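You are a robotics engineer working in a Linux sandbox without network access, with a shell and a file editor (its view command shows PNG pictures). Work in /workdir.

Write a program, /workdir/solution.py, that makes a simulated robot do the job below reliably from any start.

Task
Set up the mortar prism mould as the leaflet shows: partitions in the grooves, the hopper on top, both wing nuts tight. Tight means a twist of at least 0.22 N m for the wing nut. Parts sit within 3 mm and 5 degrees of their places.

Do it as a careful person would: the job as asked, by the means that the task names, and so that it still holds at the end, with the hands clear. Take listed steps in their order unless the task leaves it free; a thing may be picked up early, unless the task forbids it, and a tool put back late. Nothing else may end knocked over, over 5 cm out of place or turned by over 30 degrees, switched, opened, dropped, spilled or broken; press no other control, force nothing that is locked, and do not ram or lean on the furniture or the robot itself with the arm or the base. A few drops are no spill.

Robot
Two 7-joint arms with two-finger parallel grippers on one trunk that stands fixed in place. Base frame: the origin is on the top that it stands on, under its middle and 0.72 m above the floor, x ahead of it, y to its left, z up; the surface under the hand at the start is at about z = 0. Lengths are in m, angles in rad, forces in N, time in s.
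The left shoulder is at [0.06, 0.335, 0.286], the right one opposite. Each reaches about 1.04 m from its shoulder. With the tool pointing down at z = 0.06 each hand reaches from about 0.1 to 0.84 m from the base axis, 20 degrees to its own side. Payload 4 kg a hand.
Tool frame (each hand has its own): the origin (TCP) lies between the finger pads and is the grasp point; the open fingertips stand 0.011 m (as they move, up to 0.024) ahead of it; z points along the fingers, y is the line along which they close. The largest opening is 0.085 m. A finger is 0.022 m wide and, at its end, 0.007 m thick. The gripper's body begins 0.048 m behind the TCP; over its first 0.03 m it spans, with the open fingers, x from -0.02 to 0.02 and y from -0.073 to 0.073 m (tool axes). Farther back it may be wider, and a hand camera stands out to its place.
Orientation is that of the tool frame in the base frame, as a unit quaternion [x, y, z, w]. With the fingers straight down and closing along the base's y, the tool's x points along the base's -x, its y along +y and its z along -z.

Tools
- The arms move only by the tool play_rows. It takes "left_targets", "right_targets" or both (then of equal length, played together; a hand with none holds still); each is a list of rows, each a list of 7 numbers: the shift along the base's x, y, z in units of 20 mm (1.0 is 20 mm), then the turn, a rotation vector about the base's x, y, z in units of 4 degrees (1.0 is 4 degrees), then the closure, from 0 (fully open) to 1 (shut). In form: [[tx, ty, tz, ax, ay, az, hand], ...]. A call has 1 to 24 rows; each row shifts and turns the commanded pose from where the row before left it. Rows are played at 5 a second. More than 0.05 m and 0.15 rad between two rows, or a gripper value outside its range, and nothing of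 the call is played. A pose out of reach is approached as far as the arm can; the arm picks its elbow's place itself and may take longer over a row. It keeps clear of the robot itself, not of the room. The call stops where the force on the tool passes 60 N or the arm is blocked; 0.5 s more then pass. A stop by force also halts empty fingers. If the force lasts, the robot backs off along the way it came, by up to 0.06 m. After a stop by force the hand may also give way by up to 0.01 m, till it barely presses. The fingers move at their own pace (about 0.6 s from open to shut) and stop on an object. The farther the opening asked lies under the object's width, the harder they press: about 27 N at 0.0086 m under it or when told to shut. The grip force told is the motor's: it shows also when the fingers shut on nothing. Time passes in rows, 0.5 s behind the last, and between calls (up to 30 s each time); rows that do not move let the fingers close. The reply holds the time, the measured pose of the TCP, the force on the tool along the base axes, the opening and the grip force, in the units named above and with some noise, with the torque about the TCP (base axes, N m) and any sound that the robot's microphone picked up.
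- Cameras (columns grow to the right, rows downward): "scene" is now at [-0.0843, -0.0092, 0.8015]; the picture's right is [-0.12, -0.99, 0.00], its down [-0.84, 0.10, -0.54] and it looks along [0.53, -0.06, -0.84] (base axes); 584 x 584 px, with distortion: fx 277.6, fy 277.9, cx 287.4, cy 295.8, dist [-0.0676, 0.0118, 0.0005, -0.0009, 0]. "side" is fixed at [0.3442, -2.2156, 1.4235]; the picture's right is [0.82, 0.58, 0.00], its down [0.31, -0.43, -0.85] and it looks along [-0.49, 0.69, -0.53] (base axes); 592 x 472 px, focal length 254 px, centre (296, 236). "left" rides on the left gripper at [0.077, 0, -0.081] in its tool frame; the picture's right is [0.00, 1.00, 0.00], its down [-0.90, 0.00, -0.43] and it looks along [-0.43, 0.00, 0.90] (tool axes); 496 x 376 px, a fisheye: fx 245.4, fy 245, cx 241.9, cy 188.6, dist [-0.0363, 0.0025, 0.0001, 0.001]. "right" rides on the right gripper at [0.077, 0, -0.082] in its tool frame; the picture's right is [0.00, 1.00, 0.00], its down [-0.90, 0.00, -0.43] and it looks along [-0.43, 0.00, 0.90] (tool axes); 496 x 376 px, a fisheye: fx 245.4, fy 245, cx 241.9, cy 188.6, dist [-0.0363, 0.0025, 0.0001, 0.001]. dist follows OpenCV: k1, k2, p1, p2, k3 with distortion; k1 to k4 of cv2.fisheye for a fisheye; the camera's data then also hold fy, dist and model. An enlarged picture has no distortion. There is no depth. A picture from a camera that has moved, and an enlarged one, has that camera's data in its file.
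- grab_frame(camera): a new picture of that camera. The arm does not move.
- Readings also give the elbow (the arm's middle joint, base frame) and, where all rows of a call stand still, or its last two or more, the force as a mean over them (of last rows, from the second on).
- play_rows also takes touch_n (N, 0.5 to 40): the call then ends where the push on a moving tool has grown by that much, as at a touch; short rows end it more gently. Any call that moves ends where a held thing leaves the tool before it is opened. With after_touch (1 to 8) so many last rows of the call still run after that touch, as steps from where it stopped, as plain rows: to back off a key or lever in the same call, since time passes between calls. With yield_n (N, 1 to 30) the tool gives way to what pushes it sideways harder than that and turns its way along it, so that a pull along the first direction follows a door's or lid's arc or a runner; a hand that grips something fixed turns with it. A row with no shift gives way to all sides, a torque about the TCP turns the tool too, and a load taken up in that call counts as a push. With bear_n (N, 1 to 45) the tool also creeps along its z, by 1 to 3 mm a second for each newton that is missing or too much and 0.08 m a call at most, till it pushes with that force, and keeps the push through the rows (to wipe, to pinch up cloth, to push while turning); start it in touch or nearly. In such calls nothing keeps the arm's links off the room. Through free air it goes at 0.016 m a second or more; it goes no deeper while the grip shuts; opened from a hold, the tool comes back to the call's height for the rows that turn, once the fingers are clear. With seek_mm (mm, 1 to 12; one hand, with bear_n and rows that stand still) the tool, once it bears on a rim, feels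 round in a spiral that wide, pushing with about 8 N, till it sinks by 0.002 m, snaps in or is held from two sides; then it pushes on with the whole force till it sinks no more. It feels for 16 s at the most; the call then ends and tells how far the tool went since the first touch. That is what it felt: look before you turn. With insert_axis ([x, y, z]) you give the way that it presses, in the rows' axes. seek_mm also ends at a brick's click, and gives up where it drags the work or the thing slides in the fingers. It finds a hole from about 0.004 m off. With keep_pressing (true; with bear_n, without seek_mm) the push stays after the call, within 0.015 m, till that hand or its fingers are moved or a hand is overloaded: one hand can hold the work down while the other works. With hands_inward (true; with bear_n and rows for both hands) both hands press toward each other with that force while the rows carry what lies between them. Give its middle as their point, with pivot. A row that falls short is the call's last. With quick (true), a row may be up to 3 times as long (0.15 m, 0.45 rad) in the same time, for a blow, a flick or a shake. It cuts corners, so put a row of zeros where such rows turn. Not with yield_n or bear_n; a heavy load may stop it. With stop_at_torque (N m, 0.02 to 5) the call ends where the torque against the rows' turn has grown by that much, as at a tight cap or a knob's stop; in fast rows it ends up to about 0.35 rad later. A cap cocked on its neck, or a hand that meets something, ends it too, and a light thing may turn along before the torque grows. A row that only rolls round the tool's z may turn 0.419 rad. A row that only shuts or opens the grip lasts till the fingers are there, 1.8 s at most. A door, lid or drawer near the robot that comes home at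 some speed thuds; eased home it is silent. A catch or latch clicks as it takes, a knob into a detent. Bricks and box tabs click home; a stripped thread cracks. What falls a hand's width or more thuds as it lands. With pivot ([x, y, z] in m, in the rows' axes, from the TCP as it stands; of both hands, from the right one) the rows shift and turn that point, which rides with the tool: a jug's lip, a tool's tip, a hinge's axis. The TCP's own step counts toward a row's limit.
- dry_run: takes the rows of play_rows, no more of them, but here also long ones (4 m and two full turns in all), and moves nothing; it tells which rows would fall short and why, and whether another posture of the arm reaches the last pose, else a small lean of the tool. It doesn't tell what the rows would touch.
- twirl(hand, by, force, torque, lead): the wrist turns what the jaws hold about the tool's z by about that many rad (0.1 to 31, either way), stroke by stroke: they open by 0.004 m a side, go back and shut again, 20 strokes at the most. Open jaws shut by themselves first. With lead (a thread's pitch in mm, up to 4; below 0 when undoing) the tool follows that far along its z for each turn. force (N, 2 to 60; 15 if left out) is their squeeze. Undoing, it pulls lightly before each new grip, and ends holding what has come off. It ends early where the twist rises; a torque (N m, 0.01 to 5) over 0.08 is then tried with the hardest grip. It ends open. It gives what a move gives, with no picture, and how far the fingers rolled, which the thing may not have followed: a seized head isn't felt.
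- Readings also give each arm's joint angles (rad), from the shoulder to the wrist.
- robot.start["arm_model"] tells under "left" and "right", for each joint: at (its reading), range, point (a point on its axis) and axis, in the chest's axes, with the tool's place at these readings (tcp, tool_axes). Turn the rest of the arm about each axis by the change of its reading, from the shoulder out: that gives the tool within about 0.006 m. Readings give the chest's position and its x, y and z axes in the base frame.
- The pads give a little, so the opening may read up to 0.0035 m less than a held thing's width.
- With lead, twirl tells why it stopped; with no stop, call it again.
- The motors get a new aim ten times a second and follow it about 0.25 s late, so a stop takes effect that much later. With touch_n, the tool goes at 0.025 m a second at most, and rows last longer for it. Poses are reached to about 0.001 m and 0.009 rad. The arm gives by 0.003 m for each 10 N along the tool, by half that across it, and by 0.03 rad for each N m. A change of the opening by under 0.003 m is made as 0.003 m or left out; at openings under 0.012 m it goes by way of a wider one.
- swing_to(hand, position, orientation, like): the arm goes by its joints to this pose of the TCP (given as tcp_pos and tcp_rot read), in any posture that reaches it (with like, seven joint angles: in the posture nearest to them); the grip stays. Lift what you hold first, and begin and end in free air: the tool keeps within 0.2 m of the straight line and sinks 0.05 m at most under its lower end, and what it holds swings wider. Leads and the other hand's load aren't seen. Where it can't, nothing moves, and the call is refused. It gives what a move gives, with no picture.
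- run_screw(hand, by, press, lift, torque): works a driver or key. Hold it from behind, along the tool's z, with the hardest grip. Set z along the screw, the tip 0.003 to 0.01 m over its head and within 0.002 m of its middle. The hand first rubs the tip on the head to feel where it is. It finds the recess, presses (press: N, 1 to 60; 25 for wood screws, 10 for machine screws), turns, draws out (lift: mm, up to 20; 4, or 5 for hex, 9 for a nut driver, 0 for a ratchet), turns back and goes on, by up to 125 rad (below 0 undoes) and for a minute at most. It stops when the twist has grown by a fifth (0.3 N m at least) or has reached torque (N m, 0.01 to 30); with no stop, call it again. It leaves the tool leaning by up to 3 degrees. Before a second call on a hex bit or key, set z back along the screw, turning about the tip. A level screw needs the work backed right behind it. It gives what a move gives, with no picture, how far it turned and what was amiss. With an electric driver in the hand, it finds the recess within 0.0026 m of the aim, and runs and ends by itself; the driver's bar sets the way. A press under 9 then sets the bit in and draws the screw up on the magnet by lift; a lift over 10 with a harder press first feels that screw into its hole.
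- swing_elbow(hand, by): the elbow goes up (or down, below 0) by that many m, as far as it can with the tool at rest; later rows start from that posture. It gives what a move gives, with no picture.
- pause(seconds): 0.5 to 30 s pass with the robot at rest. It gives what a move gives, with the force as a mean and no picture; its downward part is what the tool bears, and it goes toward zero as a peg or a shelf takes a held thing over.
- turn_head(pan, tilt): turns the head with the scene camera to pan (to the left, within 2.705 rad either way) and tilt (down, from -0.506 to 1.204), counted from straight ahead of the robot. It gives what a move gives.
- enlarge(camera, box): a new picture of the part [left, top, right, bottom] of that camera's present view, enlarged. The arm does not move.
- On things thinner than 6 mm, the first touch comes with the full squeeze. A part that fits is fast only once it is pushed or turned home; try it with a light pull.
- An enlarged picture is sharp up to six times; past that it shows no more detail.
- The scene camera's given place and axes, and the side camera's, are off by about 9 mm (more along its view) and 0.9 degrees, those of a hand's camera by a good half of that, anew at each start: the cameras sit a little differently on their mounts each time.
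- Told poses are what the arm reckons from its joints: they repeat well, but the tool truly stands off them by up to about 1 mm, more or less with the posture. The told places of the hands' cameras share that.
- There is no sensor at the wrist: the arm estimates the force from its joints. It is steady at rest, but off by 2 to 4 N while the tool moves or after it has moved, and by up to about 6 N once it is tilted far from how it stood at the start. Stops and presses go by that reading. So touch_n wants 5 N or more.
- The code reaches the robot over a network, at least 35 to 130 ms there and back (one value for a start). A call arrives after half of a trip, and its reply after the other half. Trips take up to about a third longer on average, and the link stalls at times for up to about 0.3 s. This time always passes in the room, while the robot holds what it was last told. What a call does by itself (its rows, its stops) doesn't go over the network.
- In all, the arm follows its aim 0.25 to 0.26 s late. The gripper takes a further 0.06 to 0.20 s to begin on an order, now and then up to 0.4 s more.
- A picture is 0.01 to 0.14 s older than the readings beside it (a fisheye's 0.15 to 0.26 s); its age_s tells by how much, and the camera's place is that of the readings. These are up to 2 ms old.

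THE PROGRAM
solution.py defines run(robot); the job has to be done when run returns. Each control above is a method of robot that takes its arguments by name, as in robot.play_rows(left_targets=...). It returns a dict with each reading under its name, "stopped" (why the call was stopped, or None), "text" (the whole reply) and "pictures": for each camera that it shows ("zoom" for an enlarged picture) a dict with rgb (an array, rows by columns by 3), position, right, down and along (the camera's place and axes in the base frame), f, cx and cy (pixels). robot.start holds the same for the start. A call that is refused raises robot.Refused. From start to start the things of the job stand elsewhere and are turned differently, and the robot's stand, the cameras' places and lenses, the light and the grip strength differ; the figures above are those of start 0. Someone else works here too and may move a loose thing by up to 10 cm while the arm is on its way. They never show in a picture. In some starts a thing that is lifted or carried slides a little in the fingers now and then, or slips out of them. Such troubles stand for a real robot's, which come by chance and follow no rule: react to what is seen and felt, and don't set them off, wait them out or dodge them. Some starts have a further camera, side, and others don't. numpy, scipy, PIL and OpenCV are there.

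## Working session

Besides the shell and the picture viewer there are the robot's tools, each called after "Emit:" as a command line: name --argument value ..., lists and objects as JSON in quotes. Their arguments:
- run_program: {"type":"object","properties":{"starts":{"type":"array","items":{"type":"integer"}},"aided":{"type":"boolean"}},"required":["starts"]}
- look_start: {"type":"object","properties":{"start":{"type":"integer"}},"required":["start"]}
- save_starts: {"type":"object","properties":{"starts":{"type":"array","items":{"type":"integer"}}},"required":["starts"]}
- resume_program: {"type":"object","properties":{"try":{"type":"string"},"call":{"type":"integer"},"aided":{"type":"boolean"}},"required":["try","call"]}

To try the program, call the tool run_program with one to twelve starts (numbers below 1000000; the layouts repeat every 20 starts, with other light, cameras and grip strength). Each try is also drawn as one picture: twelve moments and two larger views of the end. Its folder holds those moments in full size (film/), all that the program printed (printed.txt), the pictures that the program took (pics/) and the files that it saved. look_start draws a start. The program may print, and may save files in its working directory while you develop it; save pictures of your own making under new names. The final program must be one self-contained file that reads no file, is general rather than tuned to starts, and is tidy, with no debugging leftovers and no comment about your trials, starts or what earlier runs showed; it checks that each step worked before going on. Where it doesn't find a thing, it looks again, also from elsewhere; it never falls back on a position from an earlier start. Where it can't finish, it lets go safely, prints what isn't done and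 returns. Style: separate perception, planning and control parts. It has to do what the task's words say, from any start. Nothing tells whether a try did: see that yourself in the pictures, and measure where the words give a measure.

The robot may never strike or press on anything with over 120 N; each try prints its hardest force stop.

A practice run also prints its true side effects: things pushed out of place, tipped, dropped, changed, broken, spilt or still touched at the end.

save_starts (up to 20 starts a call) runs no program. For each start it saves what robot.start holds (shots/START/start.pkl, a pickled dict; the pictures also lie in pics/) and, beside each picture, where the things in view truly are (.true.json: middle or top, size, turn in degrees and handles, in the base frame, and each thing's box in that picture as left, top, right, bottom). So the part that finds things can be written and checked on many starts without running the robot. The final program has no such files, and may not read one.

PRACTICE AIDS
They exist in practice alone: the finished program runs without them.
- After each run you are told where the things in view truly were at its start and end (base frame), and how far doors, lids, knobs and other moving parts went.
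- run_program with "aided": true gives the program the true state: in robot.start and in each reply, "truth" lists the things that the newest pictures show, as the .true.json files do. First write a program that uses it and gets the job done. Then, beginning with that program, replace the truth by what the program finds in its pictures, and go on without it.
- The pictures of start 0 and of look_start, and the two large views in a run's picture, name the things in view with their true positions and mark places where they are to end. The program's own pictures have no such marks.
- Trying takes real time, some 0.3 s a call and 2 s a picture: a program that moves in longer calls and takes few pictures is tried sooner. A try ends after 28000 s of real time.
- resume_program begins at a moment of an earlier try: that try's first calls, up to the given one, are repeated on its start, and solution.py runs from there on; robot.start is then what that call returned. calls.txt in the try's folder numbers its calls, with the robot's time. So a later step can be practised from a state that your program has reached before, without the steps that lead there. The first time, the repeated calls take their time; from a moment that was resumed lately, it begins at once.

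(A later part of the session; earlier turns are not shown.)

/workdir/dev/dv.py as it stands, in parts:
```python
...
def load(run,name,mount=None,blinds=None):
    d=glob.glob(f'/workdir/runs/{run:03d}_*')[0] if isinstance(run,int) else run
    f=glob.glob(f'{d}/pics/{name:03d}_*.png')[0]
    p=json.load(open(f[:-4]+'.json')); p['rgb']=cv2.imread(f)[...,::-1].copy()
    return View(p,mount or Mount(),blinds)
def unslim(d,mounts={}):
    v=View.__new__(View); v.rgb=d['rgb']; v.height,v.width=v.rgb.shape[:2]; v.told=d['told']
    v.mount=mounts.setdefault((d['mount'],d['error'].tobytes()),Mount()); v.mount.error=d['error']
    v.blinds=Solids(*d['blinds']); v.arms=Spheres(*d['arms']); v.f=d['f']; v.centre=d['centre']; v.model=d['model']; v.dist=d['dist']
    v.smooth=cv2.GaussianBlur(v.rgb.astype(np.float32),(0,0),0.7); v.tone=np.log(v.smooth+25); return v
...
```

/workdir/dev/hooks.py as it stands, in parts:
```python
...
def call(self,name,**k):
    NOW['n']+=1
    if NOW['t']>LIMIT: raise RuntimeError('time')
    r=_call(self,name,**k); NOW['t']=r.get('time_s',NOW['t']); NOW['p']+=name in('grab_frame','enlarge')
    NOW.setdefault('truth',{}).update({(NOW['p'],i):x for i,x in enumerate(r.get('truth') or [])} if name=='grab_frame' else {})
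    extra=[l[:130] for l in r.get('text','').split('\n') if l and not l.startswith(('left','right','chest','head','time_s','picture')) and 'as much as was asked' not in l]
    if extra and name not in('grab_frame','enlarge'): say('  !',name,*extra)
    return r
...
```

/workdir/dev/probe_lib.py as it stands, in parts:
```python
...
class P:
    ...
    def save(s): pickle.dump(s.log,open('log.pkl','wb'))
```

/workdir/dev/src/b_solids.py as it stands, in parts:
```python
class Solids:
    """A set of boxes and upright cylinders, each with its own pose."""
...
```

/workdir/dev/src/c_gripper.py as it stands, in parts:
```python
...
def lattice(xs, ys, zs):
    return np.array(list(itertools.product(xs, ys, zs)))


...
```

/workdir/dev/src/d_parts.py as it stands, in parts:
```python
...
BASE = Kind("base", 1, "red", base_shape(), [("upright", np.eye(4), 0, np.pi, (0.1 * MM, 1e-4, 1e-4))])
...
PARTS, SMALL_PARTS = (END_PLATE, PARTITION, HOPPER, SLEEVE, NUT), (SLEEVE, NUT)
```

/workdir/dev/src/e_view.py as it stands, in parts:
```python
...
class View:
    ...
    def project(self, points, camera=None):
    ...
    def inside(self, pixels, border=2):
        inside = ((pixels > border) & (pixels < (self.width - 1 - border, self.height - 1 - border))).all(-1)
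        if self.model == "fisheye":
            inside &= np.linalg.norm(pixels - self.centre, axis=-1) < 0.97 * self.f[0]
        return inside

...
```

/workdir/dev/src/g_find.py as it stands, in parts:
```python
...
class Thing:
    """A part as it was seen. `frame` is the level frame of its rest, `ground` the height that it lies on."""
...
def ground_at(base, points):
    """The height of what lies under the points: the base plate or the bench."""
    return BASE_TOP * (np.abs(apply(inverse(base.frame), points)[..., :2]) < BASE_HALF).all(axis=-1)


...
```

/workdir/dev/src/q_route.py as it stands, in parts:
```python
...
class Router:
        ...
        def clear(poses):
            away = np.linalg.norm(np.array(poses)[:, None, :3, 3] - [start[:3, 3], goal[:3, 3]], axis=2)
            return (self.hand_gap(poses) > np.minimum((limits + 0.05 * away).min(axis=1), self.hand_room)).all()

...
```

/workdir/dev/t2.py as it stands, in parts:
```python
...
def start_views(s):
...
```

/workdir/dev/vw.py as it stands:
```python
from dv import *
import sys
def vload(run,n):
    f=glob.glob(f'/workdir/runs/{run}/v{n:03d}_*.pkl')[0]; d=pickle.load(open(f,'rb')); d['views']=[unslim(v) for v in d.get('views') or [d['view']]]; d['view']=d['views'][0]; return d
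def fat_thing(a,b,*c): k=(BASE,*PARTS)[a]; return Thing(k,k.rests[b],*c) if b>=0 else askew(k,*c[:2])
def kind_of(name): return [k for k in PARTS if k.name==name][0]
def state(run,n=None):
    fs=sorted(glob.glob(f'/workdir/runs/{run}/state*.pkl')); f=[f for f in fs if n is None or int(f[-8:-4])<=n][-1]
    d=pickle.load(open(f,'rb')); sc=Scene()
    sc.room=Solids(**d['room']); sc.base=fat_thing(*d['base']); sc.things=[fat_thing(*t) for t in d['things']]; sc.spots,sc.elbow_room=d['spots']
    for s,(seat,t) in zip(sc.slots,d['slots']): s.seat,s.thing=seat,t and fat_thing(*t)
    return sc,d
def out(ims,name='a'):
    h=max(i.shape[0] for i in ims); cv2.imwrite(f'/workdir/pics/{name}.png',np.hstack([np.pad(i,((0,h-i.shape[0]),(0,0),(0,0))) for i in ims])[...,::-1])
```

```bash
cd /workdir/dev; sed -i "s/and 'as much as was asked' not in l\]/and 'as much as was asked' not in l and not l.startswith(('hardest press','stops so far'))]/" hooks.py; for s in 102 106; do grep -v 'hardest press of base, trunk or arm so far: [0-9]* N stops so far: [0-9]*$' ../runs/055_start$s/log.txt | cut -c1-260 | head -24; ls ../runs/055_start$s | head -30 | tr '\n' ' '; done; cat dv.py
```

```text
  20 p6 25s cal [332.5 -92.3  -0.   -0.    0.   -0.8] 0.85 [-2.4 -0.8 -7.6 -0.4  0.1  0.1]
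  51 p16 59s cal [332.4 -93.4   0.   -0.   -0.   -0.4] 0.94 [ 0.8 -6.6 -1.6  0.  -0.3 -0.3]
  61 p20 67s   ease [ 0.7 -0.1  0.6  2.   0.   1.2 -0.1]
  62 p20 71s   swing left [0.3314 0.3068 0.2801] [ 1.7  0.3  2.   2.  -0.3  1.3  0.4]
  62 p20 71s   mould [ 0.5 -0.  -0.2 -0.  -0.1 -0.1] 
  62 p20 71s   misfit end plate [ 1.8427  0.221  -0.0241] 0.3
  62 p20 71s   seated? end plate 0.11 358
  62 p20 71s   mould [ 0.5 -0.  -0.2 -0.  -0.1 -0.1] 
  62 p20 71s   misfit end plate [-1.1607  0.8219  0.5492] 0.4
  62 p20 71s   seated? end plate 0.1 429
  62 p20 71s survey hopper upright (0.3522 -0.3183 0.0003) -4 s0.79; sleeve upright (0.4500 -0.0925 0.0127) 0 s0.82; sleeve upright (0.4453 -0.2092 0.0130) 0 s0.74; wing nut lying (0.4537 -0.0267 0.0091) -75 s0.82; wing nut lying (0.4651 0.0619 0.0090) -103 s0
  62 p20 71s ----
  62 p20 71s SETBACK Lost('no part for this step can be found and taken')
  94 p28 131s    elbow off [-0.038   0.0034  0.0491] [ 0.94  1.15  2.16  1.94 -0.94  1.9  -1.91] [ 1.02  1.02  2.04  1.94 -0.88  1.74 -2.04]
  97 p29 134s    elbow off [-0.0288  0.0212  0.0517] [ 1.38  1.15  2.03  1.75 -1.05  1.91 -2.32] [ 1.45  1.02  1.89  1.75 -0.96  1.73 -2.43]
 116 p36 162s   mould [ 0.2  1.2 -0.8 -0.1 -0.1 -0.1] 
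 116 p36 162s   misfit end plate [ 0.4181 -0.9355  0.6595] 0.2
 116 p36 162s   seated? end plate 0.08 840
 116 p36 162s   mould [ 0.2  1.2 -0.8 -0.1 -0.1 -0.1] 
 116 p36 162s   misfit end plate [ 0.1864 -1.2829  1.0617] 0.6
 116 p36 162s   seated? end plate 0.09 831
 116 p36 162s survey hopper upright (0.3529 -0.3177 -0.0008) -4 s0.75; sleeve upright (0.4490 -0.0912 0.0128) 0 s0.80; sleeve upright (0.4444 -0.2087 0.0127) -0 s0.69; wing nut lying (0.4541 -0.0247 0.0089) -73 s0.81; wing nut lying (0.4636 0.0626 0.0083) -102
 116 p36 162s   TRUE partition plate [0.39, 0.392, 0.02] 168.0 0 None
 116 p36 162s   TRUE partition plate [0.518, 0.228, 0.02] -91.0 0 None
calls.txt film film.png go0248.pkl go0413.pkl log.txt pics printed.txt solution.py state0062.pkl state0116.pkl state0175.pkl state0302.pkl state0361.pkl survey020.pkl survey036.pkl survey052.pkl survey085.pkl survey101.pkl trails.pkl v020_seated0.pkl v020_seated1.pkl v036_seated0.pkl v036_seated1.pkl v052_seated0.pkl v052_seated1.pkl v053_see.pkl v054_see.pkl v085_seated0.pkl v085_seated1.pkl    4 p0 8s   ease [-0.5 -0.1 -0.3  2.1 -0.   1.2  0.4]
   5 p0 16s   swing left [0.3009 0.3546 0.2795] [ 2.1  0.2  2.5  2.1 -0.1  1.2  0.7]
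  25 p6 39s cal [283.7 -41.3  -0.    0.   -0.   -0.4] 0.94 [-3.5  2.2  0.1 -0.  -0.2 -0. ]
  35 p10 48s   ease [ 0.6 -0.2  0.8  2.1  0.2  1.2  0.1]
  36 p10 53s   swing right [ 0.2837 -0.4212  0.2796] [ 1.6  0.3  2.3  2.1 -0.2  1.3  0.8]
  40 p10 65s    elbow off [ 0.0144 -0.0305 -0.0082] [ 2.08  0.27  2.51  2.12 -0.17  1.25 -2.38] [ 1.88  0.33  2.39  2.12 -0.24  1.27 -2.26]
  57 p14 129s   swing left [ 0.2837 -0.0412  0.1999] [ 1.3  0.4  0.3  1.7 -0.2  1.  -2.4]
  64 p16 135s cal [282.6 -43.2  -0.    0.   -0.   -0.2] 0.95 [-5.3  2.4 -5.7 -0.1 -0.3 -0. ]
  74 p20 143s   ease [ 0.5 -0.2  0.5  2.1  0.1  1.2 -0. ]
  75 p20 152s   swing left [0.2822 0.3572 0.279 ] [-2.6  0.2 -2.5  2.1  0.1  1.2  0. ]
  75 p20 152s   mould [ 0.1  0.1 -0.1  0.  -0.   0. ] 
  75 p20 152s   misfit end plate [ 1.4098  1.2259 -0.0683] 0.4
  75 p20 152s   seated? end plate 0.1 374
  75 p20 152s   mould [ 0.1  0.1 -0.1  0.  -0.   0. ] 
  75 p20 152s   misfit end plate [-1.4981 -0.5341  0.4489] 0.3
  75 p20 152s   seated? end plate 0.1 402
  75 p20 152s survey end plate askew (0.5268 -0.1060 0.0104) -90 s0.59; partition upright (0.2893 0.2138 0.0246) -177 s0.50; hopper upright (0.2637 -0.3231 -0.0008) 0 s0.89; sleeve upright (0.4180 0.0002 0.0131) 0 s0.92; sleeve upright (0.4386 -0.1674 0.0128) 
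  75 p20 152s ----
  75 p20 152s SETBACK Lost('no part for this step can be found and taken')
  81 p21 176s    elbow off [-0.0307 -0.0076  0.0327] [ 1.25  1.12  2.21  2.03 -0.86  1.86 -1.57] [ 1.32  1.03  2.13  2.03 -0.83  1.75 -1.68]
  89 p22 205s    elbow off [ 0.0196 -0.0259  0.0057] [ 1.31  0.35  0.74  1.74 -0.26  1.15  2.38] [ 1.11  0.32  0.45  1.73 -0.15  1.13  2.25]
  93 p24 208s    replan [ 1.295  0.349  0.709  1.737 -0.246  1.147  1.236]
 113 p30 255s   swing left [ 0.353  -0.0431  0.2398] [ 0.3  0.7 -1.2  1.5  0.7  1.4  1.7]
 128 p36 269s   mould [ 0.3  0.4 -0.1  0.  -0.1  0. ] 
calls.txt film film.png go0212.pkl go0240.pkl go0268.pkl go0300.pkl log.txt pics printed.txt solution.py state0075.pkl state0128.pkl state0187.pkl survey020.pkl survey036.pkl survey052.pkl trails.pkl v020_seated0.pkl v020_seated1.pkl v036_seated0.pkl v036_seated1.pkl v052_seated0.pkl v052_seated1.pkl import glob,pickle,json,time
exec(''.join(open(f).read() for f in sorted(glob.glob('/workdir/dev/src/[a-y]_*.py'))))
from util import start,truth,save,grid
np.set_printoptions(precision=4,suppress=True,linewidth=170)
def ortho(v,T,x0,x1,y0,y1,z=0,res=0.0005,gridstep=None):
    xs=np.arange(x0,x1,res); ys=np.arange(y1,y0,-res)
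    P=np.stack(np.broadcast_arrays(xs[None,:],ys[:,None],z),-1)
    im=sample(v.rgb,v.project(apply(T,P))).copy()
    if gridstep:
        for x in np.arange(np.ceil(x0/gridstep),x1/gridstep)*gridstep:
            for y in np.arange(np.ceil(y0/gridstep),y1/gridstep)*gridstep:
                cv2.circle(im,(round((x-x0)/res),round((y1-y)/res)),1 if abs(x)>1e-6 and abs(y)>1e-6 else 2,(0,255,255),-1)
    return im
def draw(v,items,k=1,others=None):
    im=cv2.resize(v.rgb,None,fx=k,fy=k,interpolation=cv2.INTER_CUBIC)
    for sh,T in items:
        p=apply(T,sh.edges(apply(inverse(T),v.eye))[:,:3])
        s=v.sees(p,sh.solids.grown(-0.3*MM).at(T)+(others or Solids()))
        for u in (v.project(p[s])+0.5)*k-0.5: cv2.circle(im,tuple(np.round(u*16).astype(int)),8,(0,255,255),-1,cv2.LINE_AA,4)
    return im
def six(T): return np.r_[T[:3,3]*1000,Rotation.from_matrix(T[:3,:3]).as_rotvec()/DEG].round(2)
def load(run,name,mount=None,blinds=None):
    d=glob.glob(f'/workdir/runs/{run:03d}_*')[0] if isinstance(run,int) else run
    f=glob.glob(f'{d}/pics/{name:03d}_*.png')[0]
    p=json.load(open(f[:-4]+'.json')); p['rgb']=cv2.imread(f)[...,::-1].copy()
    return View(p,mount or Mount(),blinds)
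def unslim(d,mounts={}):
    v=View.__new__(View); v.rgb=d['rgb']; v.height,v.width=v.rgb.shape[:2]; v.told=d['told']
    v.mount=mounts.setdefault((d['mount'],d['error'].tobytes()),Mount()); v.mount.error=d['error']
    v.blinds=Solids(*d['blinds']); v.arms=Spheres(*d['arms']); v.f=d['f']; v.centre=d['centre']; v.model=d['model']; v.dist=d['dist']
    v.smooth=cv2.GaussianBlur(v.rgb.astype(np.float32),(0,0),0.7); v.tone=np.log(v.smooth+25); return v
def survey(s):
    d=pickle.load(open(sorted(glob.glob(f'/workdir/runs/*_start{s}/survey.pkl'))[-1],'rb'))
    d['views']=[unslim(v) for v in d['views']]; return d
```

```bash
cd /workdir/dev; export OMP_NUM_THREADS=1; cat > t16.py <<'E'
from vw import *
def sload(run,n=None):
    fs=sorted(glob.glob(f'/workdir/runs/{run}/survey*.pkl')); f=fs[0] if n is None else [f for f in fs if int(f[-7:-4])<=n][-1]
    d=pickle.load(open(f,'rb')); d['views']=[unslim(v) for v in d['views']]; d['base']=Thing(BASE,BASE.rests[0],d['base']); d['fixed']=Solids(**d['fixed']); d['wanted']=dict(zip(PARTS,d['wanted'])); return d
def masks(v):
    c=v.colours; im=np.zeros_like(v.rgb)
    for m,col in ((c.bench,(120,90,50)),(c.steel,(90,90,220)),(c.pale,(220,220,255)),(c.red,(255,0,0)),(c.green,(0,200,0)),(c.gold,(255,220,0)),(c.black,(40,0,60))): im[m]=col
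    im[~v.clear]//=3; return im
def sheet(vs,k=.6,name='a'):
    rows=[np.hstack([cv2.resize(f(v),None,fx=k,fy=k,interpolation=cv2.INTER_AREA) for v in vs]) for f in (lambda v:v.rgb,masks)]
    return np.vstack(rows)
E
python3 - <<'E'
from t16 import *
a=sload('055_start102'); b=sload('055_start106')
print(len(a['views']))
ims=[sheet([d['views'][i] for i in (0,4,6,7,10,11)],.62) for d in (a,b)]
out([np.vstack(ims)])
E
```

```text
12
```

View /workdir/pics/a.png

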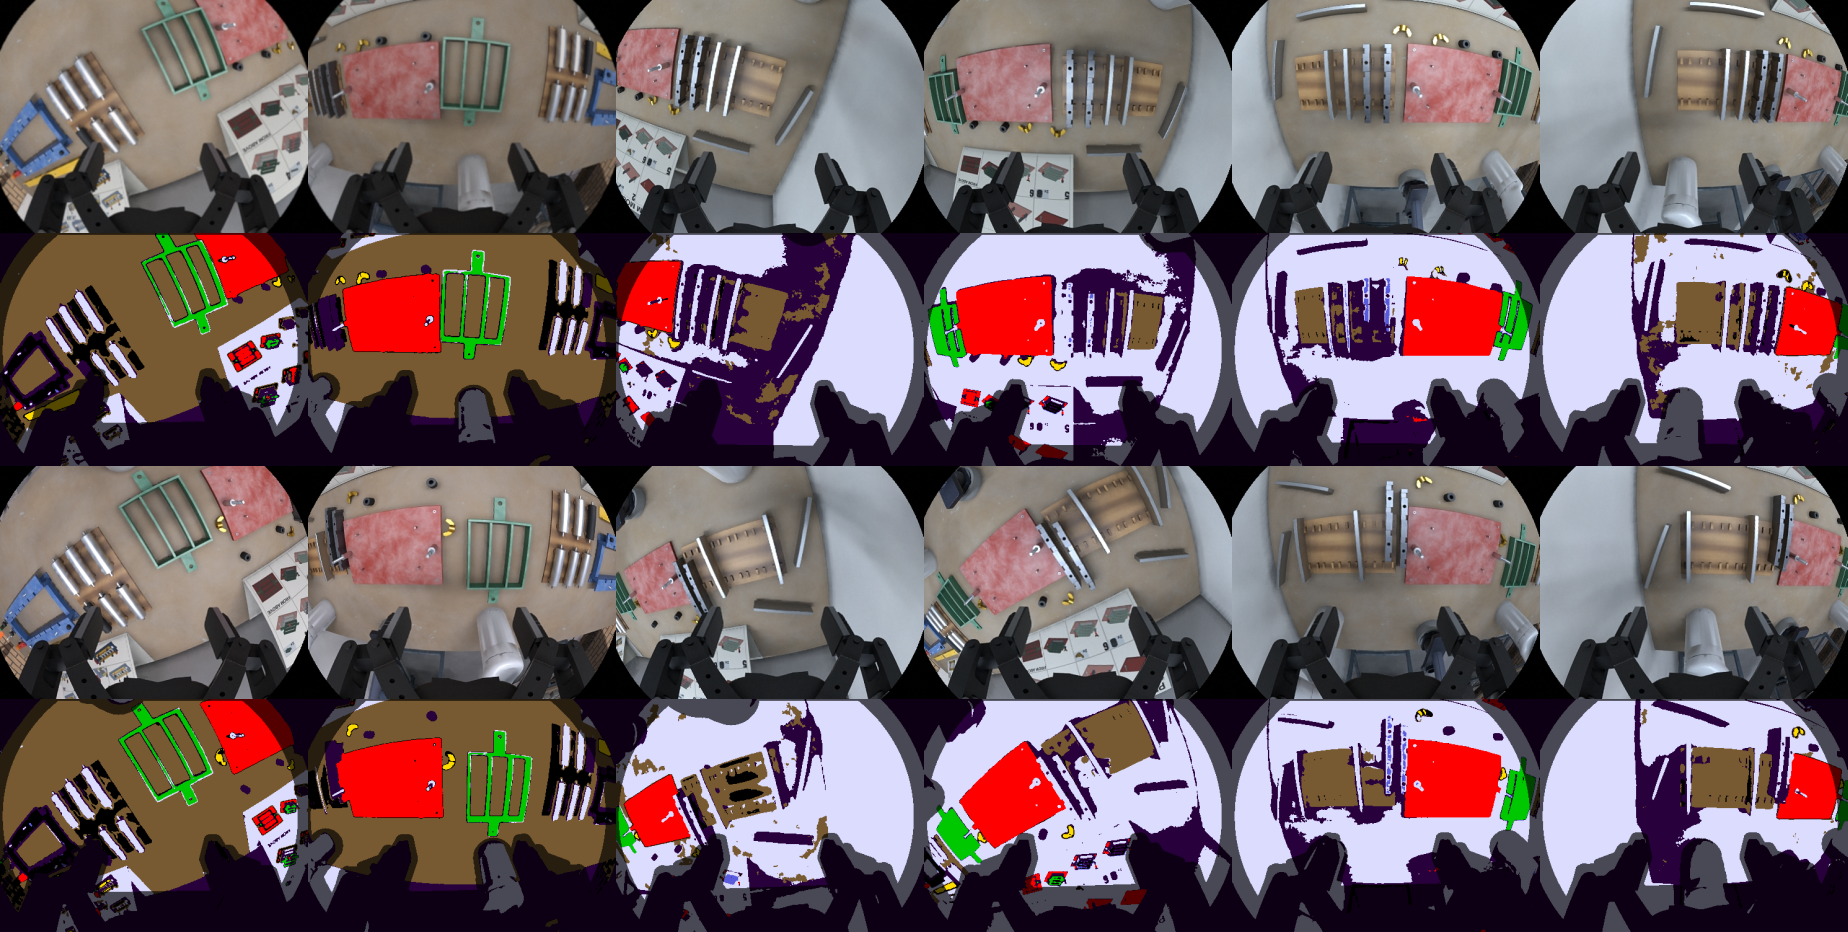

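```bash
cd /workdir/dev; export OMP_NUM_THREADS=1; python3 - <<'E'
from t16 import *
for run in ('055_start102','055_start106','055_start101','055_start113','054_start5'):
    d=sload(run); b=d['base'].place
    P=lattice(np.arange(0.1,0.55,.006),np.arange(b[1]-.42,b[1]+.5,.006),[0])
    P=P[ground_at(d['base'],P)==0]
    print(run)
    for v in d['views']:
        px=v.project(P); ok=v.inside(px); px=px[ok]; ok=v.clear[px[:,1].astype(int),px[:,0].astype(int)]; px=px[ok].astype(int)
        L=np.log(v.smooth[px[:,1],px[:,0]]+12); r=L[:,0]-L[:,1]; y=L[:,1]-L[:,2]
        H,a,c=np.histogram2d(r,y,[np.arange(-.2,.6,.01)]*2); H=ndimage.gaussian_filter(H,1.5); i,j=np.unravel_index(H.argmax(),H.shape)
        near=(abs(r-a[i]-.005)<.04)&(abs(y-c[j]-.005)<.04)
        print('  %.2f %.2f L%.2f sh%.2f'%(np.median(r[near]),np.median(y[near]),np.median(L[near,1]),near.mean()),end='')
    print()
E
ls ../shots | wc -l; ls ../shots | tr '\n' ' '
```

```text
055_start102
  0.09 0.10 L5.03 sh0.82  0.09 0.10 L4.99 sh0.76  0.09 0.10 L5.01 sh0.71  0.09 0.10 L5.01 sh0.73  0.09 0.10 L4.85 sh0.76  0.09 0.10 L5.04 sh0.83  0.04 0.07 L4.97 sh0.70  0.04 0.07 L4.92 sh0.68  0.04 0.07 L4.99 sh0.72  0.04 0.08 L4.93 sh0.74  0.04 0.08 L5.04 sh0.69  0.04 0.08 L5.01 sh0.71
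055_start106
  0.09 0.08 L5.07 sh0.78  0.10 0.08 L4.98 sh0.70  0.10 0.08 L4.94 sh0.63  0.09 0.08 L4.93 sh0.64  0.09 0.08 L5.01 sh0.70  0.09 0.08 L5.01 sh0.80  0.04 0.06 L5.06 sh0.67  0.05 0.06 L4.98 sh0.55  0.04 0.06 L4.92 sh0.64  0.04 0.06 L4.99 sh0.65  0.04 0.06 L4.89 sh0.63  0.04 0.06 L4.98 sh0.67
055_start101
  0.08 0.10 L5.14 sh0.72  0.08 0.10 L5.05 sh0.65  0.08 0.10 L5.07 sh0.63  0.08 0.10 L5.14 sh0.64  0.08 0.10 L5.12 sh0.70  0.08 0.10 L5.05 sh0.82  0.09 0.11 L5.08 sh0.61  0.09 0.10 L5.09 sh0.64  0.09 0.10 L5.07 sh0.64  0.09 0.10 L5.14 sh0.64  0.09 0.11 L5.09 sh0.71  0.09 0.11 L5.06 sh0.65
055_start113
  0.08 0.10 L5.11 sh0.77  0.08 0.10 L5.12 sh0.72  0.08 0.10 L5.08 sh0.65  0.08 0.10 L5.12 sh0.69  0.08 0.10 L5.20 sh0.76  0.08 0.10 L5.13 sh0.81  0.07 0.11 L4.83 sh0.63  0.07 0.12 L4.85 sh0.59  0.07 0.12 L4.91 sh0.64  0.07 0.12 L4.95 sh0.68  0.07 0.12 L4.93 sh0.71  0.07 0.12 L4.91 sh0.70
054_start5
  0.09 0.12 L4.89 sh0.74  0.09 0.12 L4.85 sh0.69  0.09 0.12 L4.88 sh0.66  0.09 0.12 L4.88 sh0.67  0.09 0.12 L4.86 sh0.70  0.09 0.12 L4.92 sh0.81  0.10 0.13 L4.81 sh0.58  0.10 0.13 L4.85 sh0.60  0.10 0.13 L4.78 sh0.62  0.10 0.13 L4.81 sh0.67  0.10 0.13 L4.83 sh0.69  0.10 0.13 L4.90 sh0.68
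23
0 1 10 11 12 13 14 15 16 17 18 19 2 20 3 31 4 40 5 6 7 8 9 
```

Emit:
save_starts --starts '[200,201,202,203,204,205,206,207,208,209,210,211,212,213,214,215,216,217,218,219]'

```text
shots/200: start.pkl, pics/000_scene.true.json, pics/000_right.true.json, pics/000_left.true.json, pics/000_side.true.json
shots/201: start.pkl, pics/000_scene.true.json, pics/000_right.true.json, pics/000_left.true.json
shots/202: start.pkl, pics/000_scene.true.json, pics/000_right.true.json, pics/000_left.true.json, pics/000_side.true.json
shots/203: start.pkl, pics/000_scene.true.json, pics/000_right.true.json, pics/000_left.true.json
shots/204: start.pkl, pics/000_scene.true.json, pics/000_right.true.json, pics/000_left.true.json
shots/205: start.pkl, pics/000_scene.true.json, pics/000_right.true.json, pics/000_left.true.json, pics/000_side.true.json
shots/206: start.pkl, pics/000_scene.true.json, pics/000_right.true.json, pics/000_left.true.json, pics/000_side.true.json
shots/207: start.pkl, pics/000_scene.true.json, pics/000_right.true.json, pics/000_left.true.json
shots/208: start.pkl, pics/000_scene.true.json, pics/000_right.true.json, pics/000_left.true.json, pics/000_side.true.json
shots/209: start.pkl, pics/000_scene.true.json, pics/000_right.true.json, pics/000_left.true.json, pics/000_side.true.json
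shots/210: start.pkl, pics/000_scene.true.json, pics/000_right.true.json, pics/000_left.true.json, pics/000_side.true.json
shots/211: start.pkl, pics/000_scene.true.json, pics/000_right.true.json, pics/000_left.true.json, pics/000_side.true.json
shots/212: start.pkl, pics/000_scene.true.json, pics/000_right.true.json, pics/000_left.true.json
shots/213: start.pkl, pics/000_scene.true.json, pics/000_right.true.json, pics/000_left.true.json, pics/000_side.true.json
shots/214: start.pkl, pics/000_scene.true.json, pics/000_right.true.json, pics/000_left.true.json, pics/000_side.true.json
shots/215: start.pkl, pics/000_scene.true.json, pics/000_right.true.json, pics/000_left.true.json, pics/000_side.true.json
shots/216: start.pkl, pics/000_scene.true.json, pics/000_right.true.json, pics/000_left.true.json
shots/217: start.pkl, pics/000_scene.true.json, pics/000_right.true.json, pics/000_left.true.json, pics/000_side.true.json
shots/218: start.pkl, pics/000_scene.true.json, pics/000_right.true.json, pics/000_left.true.json
shots/219: start.pkl, pics/000_scene.true.json, pics/000_right.true.json, pics/000_left.true.json, pics/000_side.true.json
```

Emit:
save_starts --starts '[220,221,222,223,224,225,226,227,228,229,230,231,232,233,234,235,236,237,238,239]'

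```text
shots/220: start.pkl, pics/000_scene.true.json, pics/000_right.true.json, pics/000_left.true.json
shots/221: start.pkl, pics/000_scene.true.json, pics/000_right.true.json, pics/000_left.true.json, pics/000_side.true.json
shots/222: start.pkl, pics/000_scene.true.json, pics/000_right.true.json, pics/000_left.true.json
shots/223: start.pkl, pics/000_scene.true.json, pics/000_right.true.json, pics/000_left.true.json
shots/224: start.pkl, pics/000_scene.true.json, pics/000_right.true.json, pics/000_left.true.json, pics/000_side.true.json
shots/225: start.pkl, pics/000_scene.true.json, pics/000_right.true.json, pics/000_left.true.json, pics/000_side.true.json
shots/226: start.pkl, pics/000_scene.true.json, pics/000_right.true.json, pics/000_left.true.json, pics/000_side.true.json
shots/227: start.pkl, pics/000_scene.true.json, pics/000_right.true.json, pics/000_left.true.json
shots/228: start.pkl, pics/000_scene.true.json, pics/000_right.true.json, pics/000_left.true.json
shots/229: start.pkl, pics/000_scene.true.json, pics/000_right.true.json, pics/000_left.true.json, pics/000_side.true.json
shots/230: start.pkl, pics/000_scene.true.json, pics/000_right.true.json, pics/000_left.true.json
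shots/231: start.pkl, pics/000_scene.true.json, pics/000_right.true.json, pics/000_left.true.json, pics/000_side.true.json
shots/232: start.pkl, pics/000_scene.true.json, pics/000_right.true.json, pics/000_left.true.json
shots/233: start.pkl, pics/000_scene.true.json, pics/000_right.true.json, pics/000_left.true.json, pics/000_side.true.json
shots/234: start.pkl, pics/000_scene.true.json, pics/000_right.true.json, pics/000_left.true.json
shots/235: start.pkl, pics/000_scene.true.json, pics/000_right.true.json, pics/000_left.true.json
shots/236: start.pkl, pics/000_scene.true.json, pics/000_right.true.json, pics/000_left.true.json, pics/000_side.true.json
shots/237: start.pkl, pics/000_scene.true.json, pics/000_right.true.json, pics/000_left.true.json, pics/000_side.true.json
shots/238: start.pkl, pics/000_scene.true.json, pics/000_right.true.json, pics/000_left.true.json, pics/000_side.true.json
shots/239: start.pkl, pics/000_scene.true.json, pics/000_right.true.json, pics/000_left.true.json
```

Emit:
save_starts --starts '[240,241,242,243,244,245,246,247,248,249,250,251,252,253,254,255,256,257,258,259]'

```text
shots/240: start.pkl, pics/000_scene.true.json, pics/000_right.true.json, pics/000_left.true.json, pics/000_side.true.json
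shots/241: start.pkl, pics/000_scene.true.json, pics/000_right.true.json, pics/000_left.true.json, pics/000_side.true.json
shots/242: start.pkl, pics/000_scene.true.json, pics/000_right.true.json, pics/000_left.true.json, pics/000_side.true.json
shots/243: start.pkl, pics/000_scene.true.json, pics/000_right.true.json, pics/000_left.true.json, pics/000_side.true.json
shots/244: start.pkl, pics/000_scene.true.json, pics/000_right.true.json, pics/000_left.true.json, pics/000_side.true.json
shots/245: start.pkl, pics/000_scene.true.json, pics/000_right.true.json, pics/000_left.true.json, pics/000_side.true.json
shots/246: start.pkl, pics/000_scene.true.json, pics/000_right.true.json, pics/000_left.true.json, pics/000_side.true.json
shots/247: start.pkl, pics/000_scene.true.json, pics/000_right.true.json, pics/000_left.true.json, pics/000_side.true.json
shots/248: start.pkl, pics/000_scene.true.json, pics/000_right.true.json, pics/000_left.true.json
shots/249: start.pkl, pics/000_scene.true.json, pics/000_right.true.json, pics/000_left.true.json, pics/000_side.true.json
shots/250: start.pkl, pics/000_scene.true.json, pics/000_right.true.json, pics/000_left.true.json, pics/000_side.true.json
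shots/251: start.pkl, pics/000_scene.true.json, pics/000_right.true.json, pics/000_left.true.json, pics/000_side.true.json
shots/252: start.pkl, pics/000_scene.true.json, pics/000_right.true.json, pics/000_left.true.json
shots/253: start.pkl, pics/000_scene.true.json, pics/000_right.true.json, pics/000_left.true.json
shots/254: start.pkl, pics/000_scene.true.json, pics/000_right.true.json, pics/000_left.true.json
shots/255: start.pkl, pics/000_scene.true.json, pics/000_right.true.json, pics/000_left.true.json
shots/256: start.pkl, pics/000_scene.true.json, pics/000_right.true.json, pics/000_left.true.json, pics/000_side.true.json
shots/257: start.pkl, pics/000_scene.true.json, pics/000_right.true.json, pics/000_left.true.json, pics/000_side.true.json
shots/258: start.pkl, pics/000_scene.true.json, pics/000_right.true.json, pics/000_left.true.json, pics/000_side.true.json
shots/259: start.pkl, pics/000_scene.true.json, pics/000_right.true.json, pics/000_left.true.json
```

Emit:
save_starts --starts '[260,261,262,263,264,265,266,267,268,269,270,271,272,273,274,275,276,277,102,106]'

```text
shots/260: start.pkl, pics/000_scene.true.json, pics/000_right.true.json, pics/000_left.true.json
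shots/261: start.pkl, pics/000_scene.true.json, pics/000_right.true.json, pics/000_left.true.json, pics/000_side.true.json
shots/262: start.pkl, pics/000_scene.true.json, pics/000_right.true.json, pics/000_left.true.json
shots/263: start.pkl, pics/000_scene.true.json, pics/000_right.true.json, pics/000_left.true.json
shots/264: start.pkl, pics/000_scene.true.json, pics/000_right.true.json, pics/000_left.true.json
shots/265: start.pkl, pics/000_scene.true.json, pics/000_right.true.json, pics/000_left.true.json
shots/266: start.pkl, pics/000_scene.true.json, pics/000_right.true.json, pics/000_left.true.json
shots/267: start.pkl, pics/000_scene.true.json, pics/000_right.true.json, pics/000_left.true.json
shots/268: start.pkl, pics/000_scene.true.json, pics/000_right.true.json, pics/000_left.true.json
shots/269: start.pkl, pics/000_scene.true.json, pics/000_right.true.json, pics/000_left.true.json, pics/000_side.true.json
shots/270: start.pkl, pics/000_scene.true.json, pics/000_right.true.json, pics/000_left.true.json
shots/271: start.pkl, pics/000_scene.true.json, pics/000_right.true.json, pics/000_left.true.json, pics/000_side.true.json
shots/272: start.pkl, pics/000_scene.true.json, pics/000_right.true.json, pics/000_left.true.json, pics/000_side.true.json
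shots/273: start.pkl, pics/000_scene.true.json, pics/000_right.true.json, pics/000_left.true.json, pics/000_side.true.json
shots/274: start.pkl, pics/000_scene.true.json, pics/000_right.true.json, pics/000_left.true.json, pics/000_side.true.json
shots/275: start.pkl, pics/000_scene.true.json, pics/000_right.true.json, pics/000_left.true.json
shots/276: start.pkl, pics/000_scene.true.json, pics/000_right.true.json, pics/000_left.true.json, pics/000_side.true.json
shots/277: start.pkl, pics/000_scene.true.json, pics/000_right.true.json, pics/000_left.true.json, pics/000_side.true.json
shots/102: start.pkl, pics/000_scene.true.json, pics/000_right.true.json, pics/000_left.true.json, pics/000_side.true.json
shots/106: start.pkl, pics/000_scene.true.json, pics/000_right.true.json, pics/000_left.true.json, pics/000_side.true.json
```

```bash
cd /workdir/dev; cat util.py t2.py | head -70; cat ed.py
```

```text
import numpy as np, cv2, pickle, json
from scipy.spatial.transform import Rotation as Rot
def axes(p): return np.array([p['right'],p['down'],p['along']]).T
def project(p,X):
    x=(np.asarray(X,float)-p['position'])@axes(p)
    m=p.get('model'); f=p['f']; fy=p.get('fy',f)
    if m=='fisheye':
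        r=np.hypot(x[...,0],x[...,1]); th=np.arctan2(r,x[...,2]); k=p['dist']; t2=th*th
        s=th*(1+t2*(k[0]+t2*(k[1]+t2*(k[2]+t2*k[3]))))/np.maximum(r,1e-12)
        a,b=x[...,0]*s,x[...,1]*s
    else:
        a,b=x[...,0]/x[...,2],x[...,1]/x[...,2]
        if m=='radial':
            k1,k2,p1,p2,k3=p['dist']; r2=a*a+b*b; g=1+r2*(k1+r2*(k2+r2*k3))
            a,b=a*g+2*p1*a*b+p2*(r2+2*a*a), b*g+p1*(r2+2*b*b)+2*p2*a*b
    return np.stack([p['cx']+f*a,p['cy']+fy*b],-1)
def ortho(p,x0,x1,y0,y1,z=0,res=0.002):
    xs=np.arange(x1,x0,-res); ys=np.arange(y1,y0,-res)
    X=np.stack(np.broadcast_arrays(xs[:,None],ys[None,:],z),-1)
    uv=project(p,X).astype(np.float32)
    return cv2.remap(p['rgb'],uv[...,0],uv[...,1],cv2.INTER_LINEAR)
def start(s): return pickle.load(open(f'/workdir/shots/{s}/start.pkl','rb'))
def truth(s):
    th={}
    for c in ['scene','left','right']:
        for t in json.load(open(f'/workdir/shots/{s}/pics/000_{c}.true.json'))['things']:
            th[(t['name'],tuple(t['centre']))]=t
    return [th[k] for k in sorted(th)]
def save(name,rgb): cv2.imwrite('/workdir/pics/'+name,np.ascontiguousarray(rgb[...,::-1]))
def grid(ims,n):
    ims=list(ims)
    while len(ims)%n: ims.append(ims[0]*0)
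    return np.vstack([np.hstack(ims[i:i+n]) for i in range(0,len(ims),n)])
from dv import *
import sys
class FakeLink:
    def __init__(s,st):
        s.readings=st; s.robot=type('R',(),{'start':st})
def start_views(s):
    st=start(s); L=FakeLink(st); arms=[Arm(L,h) for h in ('left','right')]
    sp=Spheres()
    for a in arms:
        c,r,t=link_spheres(a.kinematics,a.joints[None]); x,y,z=a.kinematics.shoulder
        sp+=Spheres(c[0],r)+Spheres(lattice([x],[y],np.linspace(0,z,8)),.055)
    vs=[View(st['pictures'][a.side],a.mount,gripper_solids(a.opening).at(a.pose),sp+gripper_spheres(.085).at(b.pose)) for a,b in (arms,arms[::-1])]
    vs.append(View(st['pictures']['scene'],Mount(),None,sp+gripper_spheres(.085).at(arms[0].pose)+gripper_spheres(.085).at(arms[1].pose)))
    return vs
def mapimg(m,solids,things=()):
    im=np.zeros(m.bare.shape+(3,),np.uint8); im[m.seen]=80; im[m.bare]=(200,160,110); im[m.pale]=230
    def px(p): return np.round((p[...,[1,0]]-m.cells[0,0,[1,0]])/m.STEP).astype(np.int32)
    for c in solids.corners(): cv2.polylines(im,[cv2.convexHull(px(c))],True,(255,0,0),1)
    for t in things:
        for c in t.solids.corners(): cv2.polylines(im,[cv2.convexHull(px(c))],True,(0,255,255),1)
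    return im[::-1,::-1].copy()
if __name__=='__main__':
    ims=[]
    for s in map(int,sys.argv[1:]):
        vs=start_views(s); t=time.time(); m=BenchMap(vs); w=m.walls(); l=m.leaflets(w); t1=time.time()-t; t=time.time()
        b=max((x[0] for v in vs for x in find_by_colour(v,BASE)),key=lambda x:x.score)
        print(s,'%.2f %.2f'%(t1,time.time()-t),'base',b.place[:2].round(3),round(wrap(yaw_of(b.frame),np.pi)/DEG,1),round(b.score,2),'walls',[(round(yaw_of(T)/DEG,1),round(T[:3,3]@T[:3,0]-.5,3)) for T in w.poses],'leaf',[(T[:2,3].round(3),round(yaw_of(T)/DEG),round(2*h[1],2)) for T,h in list(zip(l.poses,l.halves))[1::2]],[x['centre'][:2] for x in truth(s) if x['name']=='leaflet'])
        im=cv2.resize(mapimg(m,w+l,[b]),None,fx=.66,fy=.66,interpolation=cv2.INTER_AREA); cv2.putText(im,str(s),(5,20),0,0.7,(0,255,255),2); ims.append(im)
    save('a.png',grid(ims,4))
def sub(f,a,b):
    f='/workdir/dev/'+(f if '.' in f else __import__('glob').glob('/workdir/dev/src/'+f+'_*')[0][13:])
    s=open(f).read(); assert s.count(a)==1,(f,a,s.count(a)); open(f,'w').write(s.replace(a,b))
def cut(f,a,b,new):
    f='/workdir/dev/'+(f if '.' in f else __import__('glob').glob('/workdir/dev/src/'+f+'_*')[0][13:])
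    s=open(f).read(); i=s.index(a); j=s.index(b,i) if b else len(s); open(f,'w').write(s[:i]+new+s[j:])
```

```bash
cd /workdir/dev; export OMP_NUM_THREADS=1; python3 - <<'E'
from t16 import *
from t2 import start_views
import os
R=[]
P=lattice(np.arange(0.1,0.55,.006),np.arange(-.55,.42,.006),[0])
for s in sorted(map(int,os.listdir('../shots'))):
    for k,v in enumerate(start_views(s)):
        px=v.project(P); ok=v.inside(px); px=px[ok].astype(int); px=px[v.clear[px[:,1],px[:,0]]]
        L=np.log(v.smooth[px[:,1],px[:,0]]+12); r=L[:,0]-L[:,1]; y=L[:,1]-L[:,2]
        H,a,c=np.histogram2d(r,y,[np.arange(-.2,.6,.01)]*2); H=ndimage.gaussian_filter(H,1.5); i,j=np.unravel_index(H.argmax(),H.shape)
        near=(abs(r-a[i]-.005)<.04)&(abs(y-c[j]-.005)<.04)
        H2=H.copy(); H2[max(i-5,0):i+6,max(j-5,0):j+6]=0
        r0,y0,l0=np.median(r[near]),np.median(y[near]),np.median(L[near,1])
        red=(r-r0-y+y0>.22); gr=(r-r0-y+y0<-.15)&(r-r0<-.2)
        R.append((s,k,r0,y0,l0,near.mean(),H2.max()/H.max(),len(px),np.median((r-r0)[red]) if red.sum()>20 else np.nan,np.median((r-r0)[gr]) if gr.sum()>10 else np.nan))
R=np.array(R); np.save('/tmp/R.npy',R)
for k in range(3):
    print(k); print(np.nanpercentile(R[R[:,1]==k][:,2:],[0,3,50,97,100],axis=0).round(2))
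print(R[np.argsort(-R[:,6])[:6]].round(2)); print(R[np.argsort(R[:,2]+R[:,3])[:6]].round(2))
E
```

```text
0
[[    0.02     0.06     4.66     0.4      0.1   3022.       0.25    -0.45]
 [    0.06     0.07     4.72     0.42     0.12  3812.78     0.27    -0.44]
 [    0.12     0.15     4.9      0.51     0.15  7747.       0.3     -0.4 ]
 [    0.18     0.21     5.11     0.57     0.22 10722.52     0.32    -0.35]
 [    0.2      0.24     5.13     0.66     0.27 10989.       0.33    -0.29]]
1
[[    0.01     0.08     4.67     0.45     0.08  6183.       0.24    -0.43]
 [    0.05     0.09     4.75     0.46     0.09  6524.88     0.25    -0.42]
 [    0.12     0.15     4.92     0.51     0.13  9419.       0.27    -0.37]
 [    0.18     0.22     5.11     0.61     0.17 11484.7      0.31    -0.32]
 [    0.2      0.23     5.25     0.63     0.18 11733.       0.32    -0.31]]
2
[[    0.02    -0.05     4.42     0.4      0.08  7424.       0.24    -0.4 ]
 [    0.05     0.08     4.52     0.53     0.09 10114.02     0.25    -0.37]
 [    0.12     0.15     4.77     0.57     0.1  11197.       0.26    -0.33]
 [    0.17     0.2      5.       0.63     0.14 11291.64     0.31    -0.29]
 [    0.2      0.23     5.06     0.63     0.25 11323.       0.33    -0.28]]
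[[  203.       0.       0.13     0.16     4.93     0.42     0.27  7884.       0.3     -0.44]
 [  208.       2.       0.1      0.1      4.48     0.4      0.25 10160.       0.32    -0.4 ]
 [  252.       0.       0.11     0.2      4.81     0.44     0.22  3825.       0.3       nan]
 [  243.       0.       0.16     0.17     4.84     0.42     0.22  7830.       0.3     -0.45]
 [  263.       0.       0.15     0.21     4.75     0.45     0.22  6124.       0.31    -0.42]
 [   12.       0.       0.12     0.1      5.04     0.46     0.21  4744.       0.33      nan]]
[[  259.       2.       0.02    -0.05     4.7      0.63     0.1   7424.       0.31      nan]
 [  106.       0.       0.04     0.06     5.03     0.49     0.17  7972.       0.3     -0.41]
 [  213.       2.       0.02     0.08     4.82     0.59     0.1  11217.       0.26    -0.35]
 [  102.       0.       0.04     0.07     5.02     0.54     0.13  8256.       0.3     -0.4 ]
 [  239.       2.       0.05     0.06     4.9      0.58     0.09 10130.       0.27    -0.33]
 [  230.       2.       0.04     0.09     4.84     0.61     0.1  11286.       0.26    -0.34]]
```

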